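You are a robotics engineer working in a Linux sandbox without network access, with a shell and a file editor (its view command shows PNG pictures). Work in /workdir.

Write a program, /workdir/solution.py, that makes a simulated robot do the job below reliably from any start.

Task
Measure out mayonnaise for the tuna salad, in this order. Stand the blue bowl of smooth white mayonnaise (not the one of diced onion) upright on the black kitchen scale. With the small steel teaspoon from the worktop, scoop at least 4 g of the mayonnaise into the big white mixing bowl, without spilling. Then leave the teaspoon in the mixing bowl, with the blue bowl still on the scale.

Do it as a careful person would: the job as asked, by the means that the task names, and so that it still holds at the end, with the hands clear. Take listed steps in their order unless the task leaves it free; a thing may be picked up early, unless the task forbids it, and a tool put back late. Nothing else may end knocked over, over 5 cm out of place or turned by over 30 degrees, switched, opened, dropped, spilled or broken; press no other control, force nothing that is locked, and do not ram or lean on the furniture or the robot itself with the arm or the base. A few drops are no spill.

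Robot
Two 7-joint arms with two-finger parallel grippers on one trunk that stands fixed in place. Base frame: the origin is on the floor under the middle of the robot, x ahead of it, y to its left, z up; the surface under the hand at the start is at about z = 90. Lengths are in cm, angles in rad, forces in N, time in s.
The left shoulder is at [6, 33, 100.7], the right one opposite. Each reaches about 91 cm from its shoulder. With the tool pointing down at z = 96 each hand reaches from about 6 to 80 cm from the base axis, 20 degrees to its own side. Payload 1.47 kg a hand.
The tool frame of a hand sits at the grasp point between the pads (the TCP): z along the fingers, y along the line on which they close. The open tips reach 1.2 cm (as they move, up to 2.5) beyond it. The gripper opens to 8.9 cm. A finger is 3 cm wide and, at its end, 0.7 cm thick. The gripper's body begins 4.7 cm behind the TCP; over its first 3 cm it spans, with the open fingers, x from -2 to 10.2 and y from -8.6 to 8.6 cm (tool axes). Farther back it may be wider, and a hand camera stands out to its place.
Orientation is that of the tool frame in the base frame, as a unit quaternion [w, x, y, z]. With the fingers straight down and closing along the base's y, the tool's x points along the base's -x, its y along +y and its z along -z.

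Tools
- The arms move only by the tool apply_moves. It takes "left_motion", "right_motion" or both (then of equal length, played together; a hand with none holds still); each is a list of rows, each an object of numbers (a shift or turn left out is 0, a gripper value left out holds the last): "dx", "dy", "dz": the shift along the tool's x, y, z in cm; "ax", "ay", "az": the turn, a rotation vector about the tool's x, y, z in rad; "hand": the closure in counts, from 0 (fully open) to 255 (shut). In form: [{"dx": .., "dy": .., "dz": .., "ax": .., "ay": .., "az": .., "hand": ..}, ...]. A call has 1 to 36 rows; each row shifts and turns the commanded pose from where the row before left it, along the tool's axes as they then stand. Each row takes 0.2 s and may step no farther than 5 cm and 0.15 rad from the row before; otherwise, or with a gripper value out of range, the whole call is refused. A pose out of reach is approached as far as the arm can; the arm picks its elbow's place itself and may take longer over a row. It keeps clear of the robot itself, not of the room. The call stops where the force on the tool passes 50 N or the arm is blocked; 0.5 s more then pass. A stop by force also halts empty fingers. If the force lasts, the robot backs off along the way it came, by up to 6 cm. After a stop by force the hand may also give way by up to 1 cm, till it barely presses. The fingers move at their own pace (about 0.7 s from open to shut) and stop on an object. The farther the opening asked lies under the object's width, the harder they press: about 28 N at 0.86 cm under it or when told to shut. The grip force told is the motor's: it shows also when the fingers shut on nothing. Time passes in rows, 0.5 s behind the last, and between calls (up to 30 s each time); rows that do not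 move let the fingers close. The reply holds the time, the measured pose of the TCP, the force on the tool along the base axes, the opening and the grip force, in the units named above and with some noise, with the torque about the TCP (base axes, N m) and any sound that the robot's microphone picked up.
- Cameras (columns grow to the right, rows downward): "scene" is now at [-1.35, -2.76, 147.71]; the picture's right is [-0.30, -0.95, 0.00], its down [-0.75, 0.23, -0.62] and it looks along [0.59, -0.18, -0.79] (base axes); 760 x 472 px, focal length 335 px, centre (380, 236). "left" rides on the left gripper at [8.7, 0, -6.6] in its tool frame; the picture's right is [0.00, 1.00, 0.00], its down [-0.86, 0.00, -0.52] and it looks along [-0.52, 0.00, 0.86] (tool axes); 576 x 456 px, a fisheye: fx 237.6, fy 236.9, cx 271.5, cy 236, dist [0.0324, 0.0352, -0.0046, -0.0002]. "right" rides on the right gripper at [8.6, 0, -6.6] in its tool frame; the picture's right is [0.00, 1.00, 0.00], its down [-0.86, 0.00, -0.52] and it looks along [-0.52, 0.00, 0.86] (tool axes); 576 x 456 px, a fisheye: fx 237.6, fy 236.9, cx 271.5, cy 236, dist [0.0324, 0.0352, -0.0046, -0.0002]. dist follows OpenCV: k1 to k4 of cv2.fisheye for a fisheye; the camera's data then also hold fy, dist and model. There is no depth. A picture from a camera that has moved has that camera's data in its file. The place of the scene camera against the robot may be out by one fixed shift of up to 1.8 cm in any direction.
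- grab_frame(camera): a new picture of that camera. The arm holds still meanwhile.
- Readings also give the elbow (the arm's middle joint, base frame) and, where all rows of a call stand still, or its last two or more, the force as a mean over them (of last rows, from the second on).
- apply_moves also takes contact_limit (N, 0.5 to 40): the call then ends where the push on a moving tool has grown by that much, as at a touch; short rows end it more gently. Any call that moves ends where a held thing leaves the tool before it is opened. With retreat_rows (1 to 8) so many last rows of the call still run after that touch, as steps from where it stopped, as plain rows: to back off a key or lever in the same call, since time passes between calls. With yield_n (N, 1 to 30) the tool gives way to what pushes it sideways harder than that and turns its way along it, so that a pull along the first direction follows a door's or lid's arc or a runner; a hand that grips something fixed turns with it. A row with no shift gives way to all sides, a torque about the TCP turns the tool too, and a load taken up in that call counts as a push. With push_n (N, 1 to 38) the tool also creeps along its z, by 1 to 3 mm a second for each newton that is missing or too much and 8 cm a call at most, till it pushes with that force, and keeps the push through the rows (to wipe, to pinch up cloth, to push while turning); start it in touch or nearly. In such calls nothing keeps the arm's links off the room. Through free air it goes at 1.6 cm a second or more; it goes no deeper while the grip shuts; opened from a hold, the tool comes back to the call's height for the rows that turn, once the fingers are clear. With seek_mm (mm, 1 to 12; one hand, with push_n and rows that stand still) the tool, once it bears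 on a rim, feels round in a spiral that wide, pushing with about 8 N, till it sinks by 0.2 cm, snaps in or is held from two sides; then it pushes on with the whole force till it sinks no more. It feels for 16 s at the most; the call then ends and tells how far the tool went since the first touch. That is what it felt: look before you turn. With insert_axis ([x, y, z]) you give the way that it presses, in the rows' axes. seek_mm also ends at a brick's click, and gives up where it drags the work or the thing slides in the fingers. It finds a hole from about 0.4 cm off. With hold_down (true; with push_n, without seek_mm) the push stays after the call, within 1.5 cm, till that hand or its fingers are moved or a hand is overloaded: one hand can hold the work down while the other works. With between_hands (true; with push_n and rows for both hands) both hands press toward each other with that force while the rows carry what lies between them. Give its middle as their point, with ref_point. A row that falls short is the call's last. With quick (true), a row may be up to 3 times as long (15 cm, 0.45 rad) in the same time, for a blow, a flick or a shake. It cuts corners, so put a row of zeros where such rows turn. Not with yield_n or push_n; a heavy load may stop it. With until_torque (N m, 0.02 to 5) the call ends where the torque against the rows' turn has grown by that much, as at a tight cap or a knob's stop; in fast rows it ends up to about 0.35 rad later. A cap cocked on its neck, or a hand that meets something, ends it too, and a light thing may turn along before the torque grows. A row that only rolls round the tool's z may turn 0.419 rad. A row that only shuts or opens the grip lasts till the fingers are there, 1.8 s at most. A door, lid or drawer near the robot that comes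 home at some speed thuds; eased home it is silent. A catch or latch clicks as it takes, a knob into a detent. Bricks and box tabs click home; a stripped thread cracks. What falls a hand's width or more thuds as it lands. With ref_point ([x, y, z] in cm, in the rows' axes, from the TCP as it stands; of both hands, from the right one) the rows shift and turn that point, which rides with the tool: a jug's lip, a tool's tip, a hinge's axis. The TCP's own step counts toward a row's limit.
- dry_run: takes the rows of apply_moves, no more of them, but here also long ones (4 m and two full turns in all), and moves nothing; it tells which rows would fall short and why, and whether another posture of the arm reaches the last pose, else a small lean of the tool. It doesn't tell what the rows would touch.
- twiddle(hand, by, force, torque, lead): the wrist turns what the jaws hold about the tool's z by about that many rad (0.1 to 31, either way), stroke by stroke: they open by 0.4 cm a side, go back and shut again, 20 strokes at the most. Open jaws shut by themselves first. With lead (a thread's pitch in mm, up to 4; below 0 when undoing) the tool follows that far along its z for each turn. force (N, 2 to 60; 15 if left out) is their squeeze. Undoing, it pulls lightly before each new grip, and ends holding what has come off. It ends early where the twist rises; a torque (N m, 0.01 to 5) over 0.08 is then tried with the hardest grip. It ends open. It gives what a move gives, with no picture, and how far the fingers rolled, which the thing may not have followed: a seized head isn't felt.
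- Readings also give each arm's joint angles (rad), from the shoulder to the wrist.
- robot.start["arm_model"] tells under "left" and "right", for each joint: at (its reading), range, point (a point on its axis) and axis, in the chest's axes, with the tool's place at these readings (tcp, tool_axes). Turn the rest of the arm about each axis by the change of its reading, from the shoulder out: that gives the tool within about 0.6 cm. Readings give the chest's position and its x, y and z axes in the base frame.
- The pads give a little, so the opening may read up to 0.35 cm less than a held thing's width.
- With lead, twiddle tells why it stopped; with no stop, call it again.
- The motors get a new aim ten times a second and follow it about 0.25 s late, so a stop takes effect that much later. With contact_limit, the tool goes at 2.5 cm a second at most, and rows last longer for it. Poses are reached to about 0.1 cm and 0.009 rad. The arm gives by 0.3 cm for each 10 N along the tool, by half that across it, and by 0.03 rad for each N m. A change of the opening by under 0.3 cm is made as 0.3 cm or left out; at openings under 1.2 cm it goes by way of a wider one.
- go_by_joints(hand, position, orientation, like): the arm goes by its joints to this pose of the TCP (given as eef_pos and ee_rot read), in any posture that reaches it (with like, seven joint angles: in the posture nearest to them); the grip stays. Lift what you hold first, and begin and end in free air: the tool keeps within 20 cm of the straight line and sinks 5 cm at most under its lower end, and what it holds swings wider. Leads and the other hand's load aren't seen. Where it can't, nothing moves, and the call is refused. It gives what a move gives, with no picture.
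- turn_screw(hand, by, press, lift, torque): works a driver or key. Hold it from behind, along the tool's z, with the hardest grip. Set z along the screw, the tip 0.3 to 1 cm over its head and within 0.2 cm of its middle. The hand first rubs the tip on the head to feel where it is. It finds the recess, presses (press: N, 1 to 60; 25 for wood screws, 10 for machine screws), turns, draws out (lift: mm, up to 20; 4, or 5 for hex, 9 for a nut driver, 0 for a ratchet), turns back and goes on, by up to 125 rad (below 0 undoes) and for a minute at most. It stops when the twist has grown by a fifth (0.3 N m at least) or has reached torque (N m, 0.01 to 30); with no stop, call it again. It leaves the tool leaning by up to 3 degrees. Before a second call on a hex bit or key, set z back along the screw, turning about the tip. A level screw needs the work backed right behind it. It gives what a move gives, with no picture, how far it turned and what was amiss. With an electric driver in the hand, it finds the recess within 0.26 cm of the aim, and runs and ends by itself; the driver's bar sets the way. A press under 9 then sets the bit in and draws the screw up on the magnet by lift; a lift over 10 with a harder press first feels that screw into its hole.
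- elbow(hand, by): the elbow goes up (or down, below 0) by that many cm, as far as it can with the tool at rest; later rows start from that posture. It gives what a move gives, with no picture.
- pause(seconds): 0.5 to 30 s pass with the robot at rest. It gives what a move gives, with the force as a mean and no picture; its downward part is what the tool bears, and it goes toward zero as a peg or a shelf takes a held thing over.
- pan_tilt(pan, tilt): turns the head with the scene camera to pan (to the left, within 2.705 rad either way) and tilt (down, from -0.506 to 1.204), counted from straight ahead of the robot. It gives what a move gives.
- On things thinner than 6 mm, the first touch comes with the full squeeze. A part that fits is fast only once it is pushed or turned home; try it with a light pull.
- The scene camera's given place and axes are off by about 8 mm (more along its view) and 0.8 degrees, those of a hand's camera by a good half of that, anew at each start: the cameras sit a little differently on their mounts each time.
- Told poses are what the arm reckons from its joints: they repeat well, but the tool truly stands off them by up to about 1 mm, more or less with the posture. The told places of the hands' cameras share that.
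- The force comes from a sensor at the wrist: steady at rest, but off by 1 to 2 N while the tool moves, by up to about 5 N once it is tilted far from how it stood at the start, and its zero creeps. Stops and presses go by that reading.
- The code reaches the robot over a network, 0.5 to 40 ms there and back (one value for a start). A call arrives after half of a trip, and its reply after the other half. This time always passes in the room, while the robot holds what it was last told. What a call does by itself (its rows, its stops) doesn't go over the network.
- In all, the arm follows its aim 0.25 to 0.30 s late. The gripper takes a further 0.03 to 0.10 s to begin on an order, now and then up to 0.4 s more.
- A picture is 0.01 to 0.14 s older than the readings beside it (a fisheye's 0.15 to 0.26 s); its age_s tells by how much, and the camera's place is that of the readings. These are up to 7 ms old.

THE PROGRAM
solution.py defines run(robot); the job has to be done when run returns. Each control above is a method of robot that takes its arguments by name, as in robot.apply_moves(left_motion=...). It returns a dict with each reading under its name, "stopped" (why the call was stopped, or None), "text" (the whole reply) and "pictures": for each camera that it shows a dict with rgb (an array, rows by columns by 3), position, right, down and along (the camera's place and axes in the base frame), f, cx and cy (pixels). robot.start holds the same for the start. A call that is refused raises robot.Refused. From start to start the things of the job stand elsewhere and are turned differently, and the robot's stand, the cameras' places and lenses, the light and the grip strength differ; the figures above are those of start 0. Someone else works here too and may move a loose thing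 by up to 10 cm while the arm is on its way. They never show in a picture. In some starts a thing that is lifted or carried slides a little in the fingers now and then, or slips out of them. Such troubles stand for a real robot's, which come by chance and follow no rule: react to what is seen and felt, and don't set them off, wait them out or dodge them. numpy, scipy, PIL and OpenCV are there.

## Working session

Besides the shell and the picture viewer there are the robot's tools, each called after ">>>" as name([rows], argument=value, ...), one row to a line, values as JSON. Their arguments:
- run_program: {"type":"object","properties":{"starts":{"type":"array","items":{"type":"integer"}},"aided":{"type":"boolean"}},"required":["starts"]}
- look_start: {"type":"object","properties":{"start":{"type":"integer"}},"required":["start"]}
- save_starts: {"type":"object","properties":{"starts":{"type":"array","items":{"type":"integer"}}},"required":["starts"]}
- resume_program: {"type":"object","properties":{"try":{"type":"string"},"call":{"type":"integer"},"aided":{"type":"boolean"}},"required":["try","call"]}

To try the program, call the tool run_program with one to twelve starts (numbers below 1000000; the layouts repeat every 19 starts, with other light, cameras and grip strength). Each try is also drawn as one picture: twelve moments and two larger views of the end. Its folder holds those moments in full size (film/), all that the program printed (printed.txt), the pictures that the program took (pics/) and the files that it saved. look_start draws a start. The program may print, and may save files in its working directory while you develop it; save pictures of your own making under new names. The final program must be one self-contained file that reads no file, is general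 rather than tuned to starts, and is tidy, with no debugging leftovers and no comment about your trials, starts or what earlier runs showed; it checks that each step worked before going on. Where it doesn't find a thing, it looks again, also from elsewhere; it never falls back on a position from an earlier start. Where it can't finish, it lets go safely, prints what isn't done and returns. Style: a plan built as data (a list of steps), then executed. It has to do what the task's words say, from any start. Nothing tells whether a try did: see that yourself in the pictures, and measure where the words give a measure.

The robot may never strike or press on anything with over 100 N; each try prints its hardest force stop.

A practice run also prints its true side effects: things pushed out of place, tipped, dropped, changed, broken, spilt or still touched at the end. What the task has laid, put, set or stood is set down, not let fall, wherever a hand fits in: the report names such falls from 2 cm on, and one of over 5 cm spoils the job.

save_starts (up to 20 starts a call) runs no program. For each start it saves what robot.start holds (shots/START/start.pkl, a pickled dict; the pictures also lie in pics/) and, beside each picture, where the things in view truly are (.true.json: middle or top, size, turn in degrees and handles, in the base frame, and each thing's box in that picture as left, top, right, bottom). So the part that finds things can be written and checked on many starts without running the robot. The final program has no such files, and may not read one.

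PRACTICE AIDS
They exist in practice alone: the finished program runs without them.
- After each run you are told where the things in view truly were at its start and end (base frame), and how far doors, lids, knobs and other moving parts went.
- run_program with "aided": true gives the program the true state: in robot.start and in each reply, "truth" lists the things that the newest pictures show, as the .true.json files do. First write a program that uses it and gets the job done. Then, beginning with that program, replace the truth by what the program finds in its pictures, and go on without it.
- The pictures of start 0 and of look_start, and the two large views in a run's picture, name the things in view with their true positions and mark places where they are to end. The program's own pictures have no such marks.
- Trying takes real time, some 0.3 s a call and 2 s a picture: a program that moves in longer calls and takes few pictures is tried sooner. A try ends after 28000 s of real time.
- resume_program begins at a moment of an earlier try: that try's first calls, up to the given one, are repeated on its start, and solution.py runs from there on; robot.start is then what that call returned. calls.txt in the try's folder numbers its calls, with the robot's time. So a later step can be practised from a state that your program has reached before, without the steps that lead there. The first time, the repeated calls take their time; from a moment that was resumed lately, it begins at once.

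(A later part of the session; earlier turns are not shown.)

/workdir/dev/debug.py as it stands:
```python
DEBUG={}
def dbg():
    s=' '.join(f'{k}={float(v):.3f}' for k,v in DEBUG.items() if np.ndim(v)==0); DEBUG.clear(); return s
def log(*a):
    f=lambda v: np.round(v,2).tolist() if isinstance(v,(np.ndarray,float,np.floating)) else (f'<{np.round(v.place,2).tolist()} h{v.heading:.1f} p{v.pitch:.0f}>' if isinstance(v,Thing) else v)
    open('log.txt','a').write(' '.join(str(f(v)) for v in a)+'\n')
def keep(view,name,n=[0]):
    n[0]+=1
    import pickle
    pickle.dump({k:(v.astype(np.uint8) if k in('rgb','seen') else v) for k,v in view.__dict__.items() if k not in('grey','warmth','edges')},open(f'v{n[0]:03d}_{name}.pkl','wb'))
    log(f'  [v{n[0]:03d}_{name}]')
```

>>> run_program(starts=[0,3,4,7,8,17], aided=true)

```text
start 0: the program ran to its end; ended at 265 s after 164 calls; force stops 0; side effects: none; picture: runs/018_start0/film.png
truly, at the start (base frame, cm): mayonnaise bowl middle [69.4, -8.5, 92.3], turned -90.0 degrees; kitchen scale pan top [45.8, 1.0, 91.8], turned -90.0 degrees; teaspoon middle [51.2, 20.6, 90.7], turned 62.0 degrees; mixing bowl middle [46.0, -23.0, 95.0], turned -90.0 degrees; kitchen scale tare button middle [35.4, -4.5, 91.9], slid to -0.0 (shut 0.0, open 0.2); kitchen scale middle [44.0, 1.0, 90.9], turned -90.0 degrees
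truly, at the end (base frame, cm): mayonnaise bowl middle [44.5, 1.4, 94.1], turned -81.0 degrees; kitchen scale pan top [45.8, 1.0, 91.8], turned -90.0 degrees; teaspoon middle [44.6, -22.2, 93.0], turned -55.0 degrees; mixing bowl middle [46.0, -23.0, 95.0], turned -90.0 degrees
truly, parts that move: kitchen scale tare button slides from 0 (shut) to 2 (open) mm: -0 at the start, -0 to -0 on the way, -0 at the end
While trying to scoop at least 4 g of mayonnaise into the mixing bowl: the teaspoon slipped out of the fingers.
While trying to scoop at least 4 g of mayonnaise into the mixing bowl: the teaspoon has to be picked up again.
Done: 7 g by the scale, covering 9 square cm of the mixing bowl.

start 3: the program ran to its end; ended at 302 s after 214 calls; force stops 0; side effects: none; picture: runs/018_start3/film.png
truly, at the start (base frame, cm): mayonnaise bowl middle [74.4, -3.5, 92.3], turned -90.0 degrees; kitchen scale pan top [50.8, 6.0, 91.8], turned -90.0 degrees; teaspoon middle [53.0, 23.7, 90.7], turned 49.0 degrees; mixing bowl middle [51.0, -18.0, 95.0], turned -90.0 degrees; kitchen scale tare button middle [40.4, 0.5, 91.9], slid to -0.0 (shut 0.0, open 0.2); kitchen scale middle [49.0, 6.0, 90.9], turned -90.0 degrees; anchovy fillet middle [66.5, 0.9, 91.2], turned -91.0 degrees; steel cup middle [70.9, -15.9, 91.6], turned -90.0 degrees; anchovy fillet middle [67.4, 2.6, 91.4], turned -90.0 degrees; anchovy dish middle [67.9, 1.5, 91.1], turned -90.0 degrees; anchovy fillet middle [67.9, 0.9, 91.2], turned -93.0 degrees; anchovy fillet middle [68.4, 0.6, 91.4], turned -90.0 degrees; anchovy fillet middle [68.3, 1.8, 91.3], turned -88.0 degrees
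truly, at the end (base frame, cm): mayonnaise bowl middle [50.7, 6.4, 94.1], turned -89.0 degrees; kitchen scale pan top [50.8, 6.0, 91.8], turned -90.0 degrees; teaspoon middle [49.6, -16.5, 93.2], turned -51.0 degrees; mixing bowl middle [51.0, -18.0, 95.0], turned -90.0 degrees
truly, parts that move: kitchen scale tare button slides from 0 (shut) to 2 (open) mm: -0 at the start, -0 to -0 on the way, -0 at the end
While trying to pick up the teaspoon: the teaspoon is no longer where it was.
While trying to pick up the teaspoon: the fingers missed the teaspoon.
While trying to pick up the teaspoon: the fingers missed the teaspoon.
While trying to scoop at least 4 g of mayonnaise into the mixing bowl: the teaspoon slipped out of the fingers.
While trying to scoop at least 4 g of mayonnaise into the mixing bowl: the teaspoon has to be picked up again.
Done: 8 g by the scale, covering 12 square cm of the mixing bowl.

start 4: the program ran to its end; ended at 255 s after 156 calls; force stops 0; side effects: none; picture: runs/018_start4/film.png
truly, at the start (base frame, cm): mayonnaise bowl middle [74.4, -3.5, 92.3], turned -90.0 degrees; kitchen scale pan top [50.8, 6.0, 91.8], turned -90.0 degrees; teaspoon middle [55.4, 23.8, 90.7], turned -138.0 degrees; mixing bowl middle [45.1, -25.9, 95.0], turned -1.0 degrees; kitchen scale tare button middle [40.4, 0.5, 91.9], slid to -0.0 (shut 0.0, open 0.2); kitchen scale middle [49.0, 6.0, 90.9], turned -90.0 degrees
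truly, at the end (base frame, cm): mayonnaise bowl middle [50.6, 6.2, 94.1], turned -90.0 degrees; kitchen scale pan top [50.8, 6.0, 91.8], turned -90.0 degrees; teaspoon middle [43.5, -24.1, 93.5], turned -56.0 degrees; mixing bowl middle [45.1, -25.9, 95.0], turned -1.0 degrees
truly, parts that move: kitchen scale tare button slides from 0 (shut) to 2 (open) mm: -0 at the start, -0 to -0 on the way, -0 at the end
Done: 11 g by the scale, covering 17 square cm of the mixing bowl.

start 7: the program ran to its end; ended at 167 s after 112 calls; force stops 0; side effects: none; picture: runs/018_start7/film.png
truly, at the start (base frame, cm): mayonnaise bowl middle [64.4, 1.5, 92.3], turned -90.0 degrees; kitchen scale pan top [40.8, 11.0, 91.8], turned -90.0 degrees; teaspoon middle [40.3, 32.1, 90.7], turned -89.0 degrees; mixing bowl middle [41.0, -13.0, 95.0], turned -90.0 degrees; kitchen scale tare button middle [30.4, 5.5, 91.9], slid to -0.0 (shut 0.0, open 0.2); kitchen scale middle [39.0, 11.0, 90.9], turned -90.0 degrees; gherkin piece middle [57.9, 14.1, 92.9], turned -108.0 degrees
truly, at the end (base frame, cm): mayonnaise bowl middle [40.6, 11.3, 94.1], turned -89.0 degrees; kitchen scale pan top [40.8, 11.0, 91.8], turned -90.0 degrees; teaspoon middle [39.4, -11.5, 93.2], turned -53.0 degrees; mixing bowl middle [41.0, -13.0, 95.0], turned -90.0 degrees
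truly, parts that move: kitchen scale tare button slides from 0 (shut) to 2 (open) mm: -0 at the start, -0 to -0 on the way, -0 at the end
Done: 8 g by the scale, covering 14 square cm of the mixing bowl.

start 8: the program ran to its end; ended at 191 s after 127 calls; force stops 0; side effects: teaspoon was dropped, not set down; picture: runs/018_start8/film.png
truly, at the start (base frame, cm): mayonnaise bowl middle [69.4, 1.5, 92.3], turned -90.0 degrees; kitchen scale pan top [45.8, 11.0, 91.8], turned -90.0 degrees; teaspoon middle [41.8, 28.8, 90.7], turned 115.0 degrees; mixing bowl middle [46.0, -13.0, 95.0], turned -90.0 degrees; kitchen scale tare button middle [35.4, 5.5, 91.9], slid to -0.0 (shut 0.0, open 0.2); kitchen scale middle [44.0, 11.0, 90.9], turned -90.0 degrees; steel cup middle [65.9, -10.9, 91.6], turned -90.0 degrees; anchovy fillet middle [61.5, 5.9, 91.2], turned -91.0 degrees; gherkin piece middle [62.9, 14.1, 92.9], turned -108.0 degrees; anchovy fillet middle [63.6, 5.2, 90.9], turned -93.0 degrees; anchovy fillet middle [62.9, 5.9, 91.2], turned -93.0 degrees; anchovy fillet middle [63.4, 5.6, 91.4], turned -90.0 degrees; anchovy dish middle [62.9, 6.5, 91.1], turned -90.0 degrees; anchovy fillet middle [62.4, 7.6, 91.4], turned -90.0 degrees; anchovy fillet middle [63.3, 6.8, 91.3], turned -88.0 degrees; gherkin piece middle [64.7, 16.2, 93.0], turned 23.0 degrees
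truly, at the end (base frame, cm): mayonnaise bowl middle [45.6, 11.3, 94.1], turned -90.0 degrees; kitchen scale pan top [45.8, 11.0, 91.8], turned -90.0 degrees; teaspoon middle [44.9, -14.2, 92.5], turned 76.0 degrees; mixing bowl middle [46.0, -13.0, 95.0], turned -90.0 degrees
truly, parts that move: kitchen scale tare button slides from 0 (shut) to 2 (open) mm: -0 at the start, -0 to -0 on the way, -0 at the end
While trying to scoop at least 4 g of mayonnaise into the mixing bowl: the teaspoon slipped out of the fingers.
Done: 8 g by the scale, covering 13 square cm of the mixing bowl.

start 17: the program ran to its end; ended at 392 s after 267 calls; force stops 0; side effects: none; picture: runs/018_start17/film.png
truly, at the start (base frame, cm): mayonnaise bowl middle [79.4, -13.5, 92.3], turned -90.0 degrees; kitchen scale pan top [55.8, -4.0, 91.8], turned -90.0 degrees; teaspoon middle [52.1, 20.7, 90.7], turned -66.0 degrees; mixing bowl middle [49.1, -35.4, 95.0], turned -95.0 degrees; kitchen scale tare button middle [45.4, -9.5, 91.9], slid to -0.0 (shut 0.0, open 0.2); kitchen scale middle [54.0, -4.0, 90.9], turned -90.0 degrees
truly, at the end (base frame, cm): mayonnaise bowl middle [55.2, -4.0, 94.1], turned -90.0 degrees; kitchen scale pan top [55.8, -4.0, 91.8], turned -90.0 degrees; teaspoon middle [48.8, -36.8, 92.5], turned 56.0 degrees; mixing bowl middle [49.1, -35.4, 95.0], turned -95.0 degrees
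truly, parts that move: kitchen scale tare button slides from 0 (shut) to 2 (open) mm: -0 at the start, -0 to -0 on the way, -0 at the end; top left unit drawer slides from 0 (shut) to 475 (open) mm: 0 at the start, 0 to 0 on the way, 0 at the end
While trying to scoop at least 4 g of mayonnaise into the mixing bowl: the left hand did not get where it should (out of reach).
While trying to scoop at least 4 g of mayonnaise into the mixing bowl: the teaspoon has to be picked up again.
While trying to pick up the teaspoon: the fingers cannot get at the teaspoon.
While trying to pick up the teaspoon: the fingers cannot get at the teaspoon.
While trying to pick up the teaspoon: the fingers cannot get at the teaspoon.
While trying to pick up the teaspoon: the fingers cannot get at the teaspoon.
While trying to pick up the teaspoon: the fingers cannot get at the teaspoon.
While trying to pick up the teaspoon: the fingers cannot get at the teaspoon.
While trying to pick up the teaspoon: the fingers cannot get at the teaspoon.
While trying to pick up the teaspoon: the fingers cannot get at the teaspoon.
While trying to pick up the teaspoon: the fingers cannot get at the teaspoon.
Not done: pick up the teaspoon; scoop at least 4 g of mayonnaise into the mixing bowl; leave the teaspoon in the mixing bowl; have the blue bowl still on the scale.
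```

```bash
cd /workdir && wc -l src/*.py && cat dev/sum.sh dev/lg.sh dev/build.sh
```

```text
  115 src/a_head.py
  131 src/b_view.py
  322 src/c_find.py
   67 src/d_read.py
  243 src/e_arm.py
  140 src/f_kitchen.py
  138 src/g_bowl.py
  177 src/h_spoon.py
  139 src/i_scoop.py
   64 src/z_plan.py
 1536 total
#!/bin/bash
# one-paragraph digest per run dir
for d in /workdir/runs/$1_*; do python3 - $d <<'Q'
import sys,re
o=[]
for l in open(sys.argv[1]+'/log.txt'):
    if l.startswith('find spoon'): m=re.search(r'like=(\S+) next=(\S+)',l); o.append(f"sp{'X' if 'None' in l else ''}{m[1][1:4]}/{m[2][1:4]}")
    elif l.startswith('refit'): m=re.search(r'(\S+) match=(\S+)',l); o.append(f"rf{m[2][1:4]}r{m[1].split('.')[0]}")
    elif l.startswith('weight'): o.append('w'+l.split()[1])
    elif l.startswith('dollop'): o.append('D'+l.split()[1])
    elif l.startswith('tipping'): o.append('tip'+','.join(l.split()[1:]))
    elif l.startswith('turn spoon'): o.append('TURN')
    elif l.startswith('   hold'): o.append('h'+l.split()[-1].split('.')[0])
    elif l.startswith('TROUBLE'): o.append('!'+l[8:].strip()[4:44]+'!')
    elif 'spot' in l and 'None' in l: o.append('no-'+l.split()[1])
    elif 'changed by' in l: o.append('touch')
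print(sys.argv[1].split('/')[-1][4:],' '.join(o))
Q
done
#!/bin/bash
# lg.sh run t0 t1 [q]
python3 - "$@" <<'P'
import sys,re
a=sys.argv[1:]; t0=float(a[1]) if len(a)>1 else 0; t1=float(a[2]) if len(a)>2 else 1e9; t=0; out=[]
for l in open(f'/workdir/runs/{a[0]}/log.txt'):
    m=re.match(r'([\d.]+) (left|right) ',l)
    if m: t=float(m[1])
    if not t0<=t<=t1: continue
    if m and ' pause ' in l and l.rstrip().endswith(']'): continue
    if 'q' not in a: l=re.sub(r' q \[.*?\] el \[.*?\]','',l)
    l=l.replace(' apply_moves','').replace(', ',',').replace(' r0.00','').replace(' p0>','>').replace(' h0.0>','>').replace('; the commanded pose is now the measured one','').replace('the force on the tool changed by as much as was asked','TOUCH').replace('left [','L[').replace('right [','R[').rstrip()
    l=re.sub(r' second=\S+','',l)
    if l.startswith('  [v') and out: out[-1]+=l[1:]
    else: out.append(l)
print('\n'.join(o[:230] for o in out))
P
#!/bin/bash
cd /workdir
if [ "$1" = final ]; then cat src/*.py | grep -v '# DEBUG$' > solution.py
else (cat src/*.py; cat dev/debug.py; [ -n "$1" ] && cat "$1") > solution.py; fi
python3 -c "import ast;ast.parse(open('solution.py').read())"; wc -l solution.py
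```

```bash
cd /workdir && dev/sum.sh 018; ls runs | tail -20
```

```text
start0 no-blue touch w212 sp.51/.03 rf.62r2 rf.59r-7 h45 h44 w212 h44 w212 h44 w209 h45 tip2.3,-21.0 h47 D2.47 !teaspoon slipped out of the fingers! !teaspoon has to be picked up again! w229 sp.59/.04 rf.73r-2 rf.72r0 h44 h44 w209 h48 w209 h52 w205 h53 tip2.3,-21.0 h59 D9.49 h59 h63 touch sp.42/.11 w205
start17 no-blue touch w212 sp.55/.22 rf.68r0 rf.64r0 h44 h44 w212 h44 w212 h44 w204 h46 tip2.3,-21.0 h54 D7.49 h52 w204 h52 w204 h52 w200 h54 tip2.3,-21.0 !left hand did not get where it should (o! !teaspoon has to be picked up again! w200 sp.46/.19 !fingers cannot get at the teaspoon! sp.40/.16 !fingers cannot get at the teaspoon! sp.41/.17 !fingers cannot get at the teaspoon! sp.38/.24 !fingers cannot get at the teaspoon! sp.38/.26 !fingers cannot get at the teaspoon! sp.41/.17 !fingers cannot get at the teaspoon! sp.40/.21 !fingers cannot get at the teaspoon! sp.41/.19 !fingers cannot get at the teaspoon! sp.41/.15 !fingers cannot get at the teaspoon!
start3 no-blue touch w212 sp.48/.01 rf.07rNone !teaspoon is no longer where it was! sp.45/.00 sp.46/.07 rf.63r0 rf.59r2 !fingers missed the teaspoon! sp.50/.01 rf.67r2 rf.60r2 !fingers missed the teaspoon! sp.47/.06 rf.61r0 rf.58r2 h45 h45 w212 !teaspoon slipped out of the fingers! !teaspoon has to be picked up again! wNone sp.50/.23 rf.58r7 rf.59r-2 h43 h43 w238 h44 wNone h42 w204 h43 tip2.3,-21.0 h44 D12.13 h44 h44 sp.27/.17 w204
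start4 no-blue touch w212 sp.59/.02 TURN rf.69r0 rf.72r0 sp.59/.03 rf.69r-2 rf.69r-2 h45 h46 w212 h46 wNone h44 w204 h44 tip2.3,-21.0 h44 D6.25 h45 w204 h44 wNone h45 w201 h45 tip2.3,-21.0 h46 D17.05 h46 h47 sp.27/.18 w201
start7 no-blue touch w212 sp.49/.08 rf.60r0 rf.61r0 h44 h44 w212 h43 wNone h43 w204 h44 tip2.3,-21.0 h44 D14.3 h43 h46 sp.39/.19 w204
start8 no-blue touch w212 sp.43/.09 TURN rf.54r-2 rf.64r0 sp.59/.00 rf.60r0 rf.62r0 h45 h45 w212 h45 wNone h45 w204 h46 tip2.3,-21.0 D13.18 !teaspoon slipped out of the fingers! sp.41/.17 w204
011_start1
011_start3
011_start4
011_start5
011_start6
012_start0
012_start1
012_start11
012_start6
013_start11
014_start11
015_start11
016_start11
017_start11
018_start0
018_start17
018_start3
018_start4
018_start7
018_start8
```

```bash
cd /workdir && cat src/a_head.py src/b_view.py
```

```text
"""Weigh out mayonnaise: blue bowl onto the scale, spoonfuls into the mixing bowl, spoon left there.

Lengths are in cm and angles in degrees, in the robot's base frame unless said otherwise.
"""
from collections import Counter
from collections.abc import Callable
from dataclasses import dataclass, replace
from functools import cached_property
from itertools import product

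import cv2
import numpy as np
from scipy import ndimage
from scipy.spatial.transform import Rotation

WORKTOP = 90.0
UP = np.array([0.0, 0.0, 1.0])

MAYO_RADIUS, MAYO_HEIGHT = 4.15, 4.7
MIXING_RADIUS, MIXING_HEIGHT, MIXING_FLOOR = 10.9, 10.0, 1.0
SCALE_HALF, SCALE_HEIGHT = (11.0, 8.5), 1.8
PAN_OFFSET, DISPLAY_OFFSET, DISPLAY_HALF = 1.8, -8.6, (1.2, 3.0)
SPOON_MIDDLE, HEAD_OFFSET, HEAD_HALF = 0.8, 4.6, (2.28, 1.39)


class Trouble(Exception):
    """A step did not work out as it should."""


class Setback(Trouble):
    """What an earlier step had achieved no longer holds."""


# ---------------------------------------------------------------------------- geometry

def turn(axis, degrees):
    return Rotation.from_euler(axis, degrees, degrees=True).as_matrix()


def aim(heading, lean=0.0):
    """Tool axes: the camera's side faces `heading`, the fingers lean that way from straight down."""
    return turn("z", heading) @ turn("y", -lean) @ np.diag([1.0, -1.0, -1.0])


def towards(heading):
    return np.array([np.cos(np.radians(heading)), np.sin(np.radians(heading)), 0.0])


def bearing(vector):
    return float(np.degrees(np.arctan2(vector[1], vector[0])))


def wrap(degrees):
    return (degrees + 180.0) % 360.0 - 180.0


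def at_height(point, z):
    return np.array([point[0], point[1], z], float)


def apart(a, b):
    """Horizontal distance."""
    return np.linalg.norm(np.asarray(a)[..., :2] - np.asarray(b)[..., :2], axis=-1)


def angle_between(axes_a, axes_b):
    return float(np.degrees(Rotation.from_matrix(axes_a.T @ axes_b).magnitude()))


def ellipse(half_x, half_y, count=72):
    angles = np.linspace(0, 2 * np.pi, count, endpoint=False)
    return np.stack([half_x * np.cos(angles), half_y * np.sin(angles), np.zeros(count)], -1)


def rectangle(half_x, half_y, count=16, share=0.85):
    """Points along the four sides, short of the corners."""
    run = np.linspace(-share, share, count)
    return np.array([point for s in (-1, 1) for t in run
                     for point in ((s * half_x, t * half_y, 0), (t * half_x, s * half_y, 0))])


def climb(score, start, steps, rounds=5):
    """Pattern search for the nearest maximum; the steps halve each round, and a step of 0 fixes its value."""
    best, steps = np.array(start, float), np.array(steps, float)
    moves = np.array([m for m in product(*[(-1, 0, 1) if step else (0,) for step in steps]) if 0 < np.abs(m).sum() <= 2])
    value = score(best)
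    for _ in range(rounds):
        for _ in range(12):
            values = [score(best + move * steps) for move in moves]
            if max(values) <= value + 1e-9:
                break
            best, value = best + moves[int(np.argmax(values))] * steps, max(values)
        steps /= 2
    return best, value


@dataclass
class Thing:
    """Where something is: the middle of its top (or rim), how it is turned, and its radius if round."""
    place: np.ndarray
    heading: float = 0.0
    pitch: float = 0.0
    roll: float = 0.0
    radius: float = 0.0

    @property
    def axes(self):
        (c, s, _), (run, rise, _), (flat, tilt, _) = towards(self.heading), towards(self.pitch), towards(self.roll)
        side, up = np.array([-s, c, 0]), np.array([-c * rise, -s * rise, run])
        return np.array([[c * run, s * run, rise], flat * side + tilt * up, flat * up - tilt * side])

    def points(self, local):
        return self.place + np.asarray(local, float) @ self.axes


# ---------------------------------------------------------------------------- pictures

class View:
    """A picture with its camera. `shift` corrects the camera's place, along its own axes."""

    def __init__(self, picture, shift=(0.0, 0.0, 0.0)):
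        self.rgb = np.asarray(picture["rgb"], np.float32)
        self.axes = np.array([picture["right"], picture["down"], picture["along"]], float)
        self.position = np.asarray(picture["position"], float) + np.asarray(shift) @ self.axes
        self.focal = np.array([picture["f"], picture.get("fy", picture["f"])], float)
        self.centre = np.array([picture["cx"], picture["cy"]], float)
        self.fisheye = picture["dist"] if picture.get("model") == "fisheye" else None
        self.grey = self.rgb.mean(axis=2)
        self.warmth = (self.rgb[..., 0] - self.rgb[..., 2]) / (3 * self.grey + 20)
        self.seen = np.ones(self.grey.shape, np.float32)
        if self.fisheye is not None:
            rows, columns = np.indices(self.grey.shape)
            self.seen[np.hypot(columns - self.centre[0], rows - self.centre[1]) > 1.17 * self.focal[0]] = 0

    def project(self, points):
        local = (np.asarray(points, float) - self.position) @ self.axes.T
        if self.fisheye is None:
            scale = 1 / np.maximum(local[..., 2], 1e-3)
        else:
            off_axis = np.hypot(local[..., 0], local[..., 1]) + 1e-9
            angle = np.arctan2(off_axis, local[..., 2])
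            scale = angle * np.polyval([*self.fisheye[::-1], 1.0], angle ** 2) / off_axis
        return (self.centre + self.focal * local[..., :2] * scale[..., None]).astype(np.float32)

    def sample(self, image, points):
        """The image's values at a list or a grid of points in space."""
        pixels = self.project(points)
        values = cv2.remap(image, pixels.reshape(-1, pixels.shape[-2], 2), None, cv2.INTER_LINEAR)
        return values.reshape(pixels.shape[:-1] + image.shape[2:])

    def hide(self, corners):
        """Marks what lies behind the convex body with these corners as not seen."""
        outline = cv2.convexHull(np.clip(self.project(corners), -4000, 4000).astype(np.int32))
        cv2.fillConvexPoly(self.seen, outline, 0)

    def foreign(self):
        """0 where the picture has the worktop's warm colour, up to 1 where it is grey or cold."""
        warm = self.warmth[(self.warmth > 0.18) & (self.seen > 0)]
        usual = np.median(warm) if warm.size else 0.4
        return np.clip(1.15 - 1.3 * self.warmth / usual, 0, 1).astype(np.float32)

    def contrast(self, image, inner, outer):
        """Mean step of the image across an outline, given as pairs of points on its two sides."""
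        pairs = np.stack([inner, outer])
        weight = self.sample(self.seen, pairs).min(axis=0)
        values = self.sample(image, pairs)
        return float((weight * (values[0] - values[1])).sum() / max(weight.sum(), 0.4 * len(weight)))

    @cached_property
    def edges(self):
        field = edge_field(self.rgb)
        return np.dstack([field.real, field.imag]) * self.seen[..., None]

    def follows(self, points, ahead):
        """How well the picture's edges run along an outline, from -1 to 1 for each of its points.

        `ahead` holds for each point one a little farther along the outline.
        """
        step = self.project(ahead) - self.project(points)
        doubled = 2 * np.arctan2(step[..., 1], step[..., 0])
        edges = self.sample(self.edges, points)
        return edges[..., 0] * np.cos(doubled) - edges[..., 1] * np.sin(doubled)


def edge_field(rgb):
    """Edges as complex numbers: the angle is twice that of the normal, the size nears 1 where they stand out."""
    light = np.sqrt(rgb + 8)
    squared = ((cv2.Scharr(light, -1, 0, 1) + 1j * cv2.Scharr(light, -1, 1, 0)) ** 2).sum(axis=2)
    clutter = cv2.GaussianBlur(np.sqrt(np.abs(squared)), (0, 0), 12) ** 2
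    return (squared / (np.abs(squared) + 0.5 * clutter + 100)).astype(np.complex64)


def plan_grid(middle, half, cell):
    """A level grid of points; rows run along x, columns along y."""
    half = np.broadcast_to(half, 2)
    x, y = (cell * np.arange(-round(h / cell), round(h / cell) + 1) for h in half)
    return np.asarray(middle, float) + np.stack(np.meshgrid(x, y, [0.0], indexing="ij"), -1)[:, :, 0]


def within(grid, middle, half):
    return (np.abs(grid - middle)[..., :2] <= half).all(axis=-1)


def stencil(half, cell, heading=0.0):
    """Coordinates along and across `heading` for the cells of a square filter."""
    cells = plan_grid(np.zeros(3), half, cell)
    return cells @ towards(heading), cells @ towards(heading + 90)


def mean_under(plan, mask):
    return cv2.filter2D(plan, -1, (mask / mask.sum()).astype(np.float32), borderType=cv2.BORDER_CONSTANT)


def mean_seen(plan, seen, mask):
    """Like mean_under, over what is seen; it fades where much is hidden."""
    return mean_under(plan * seen, mask) / np.maximum(mean_under(seen, mask), 0.6)


def peak(scores):
    return np.unravel_index(np.argmax(scores), scores.shape)


def camera_shift(picture, tcp, tool, opening):
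    """How far a hand's camera sits off its told place, from the outline of the two finger pads."""
    view = View(picture)
    light = np.sqrt(np.clip(view.rgb.max(axis=2), 30, 130))

    def outline(grow):
        points = []
        for side in (-1, 1):
            inner, outer, tip = side * opening / 2, side * (opening / 2 + 0.65), 1.2 + grow
            points += [np.linspace((-1.2, inner, tip), (1.2, inner, tip), 14),
                       np.linspace((-1.5 - 2 * grow, inner, -2.0), (-1.5 - 2 * grow, inner, 0.8), 14),
                       np.linspace((1.4, inner + side * 0.15, tip), (1.4, outer - side * 0.15, tip), 10),
                       np.linspace((1.5, outer + side * grow, -0.6), (1.5, outer + side * grow, 0.9), 14)]
        return tcp + np.vstack(points) @ tool.T

    def fit(band):
        outside, inside = outline(band), outline(-band)
        return lambda shift: view.contrast(light, outside - shift @ view.axes, inside - shift @ view.axes)

    shift = max((np.array(s) for s in product(np.arange(-1.2, 1.3, 0.3), repeat=3)), key=fit(0.25))
    shift, _ = climb(fit(0.2), shift, [0.15] * 3, 2)
    return climb(fit(0.08), shift, [0.06] * 3, 3)
```

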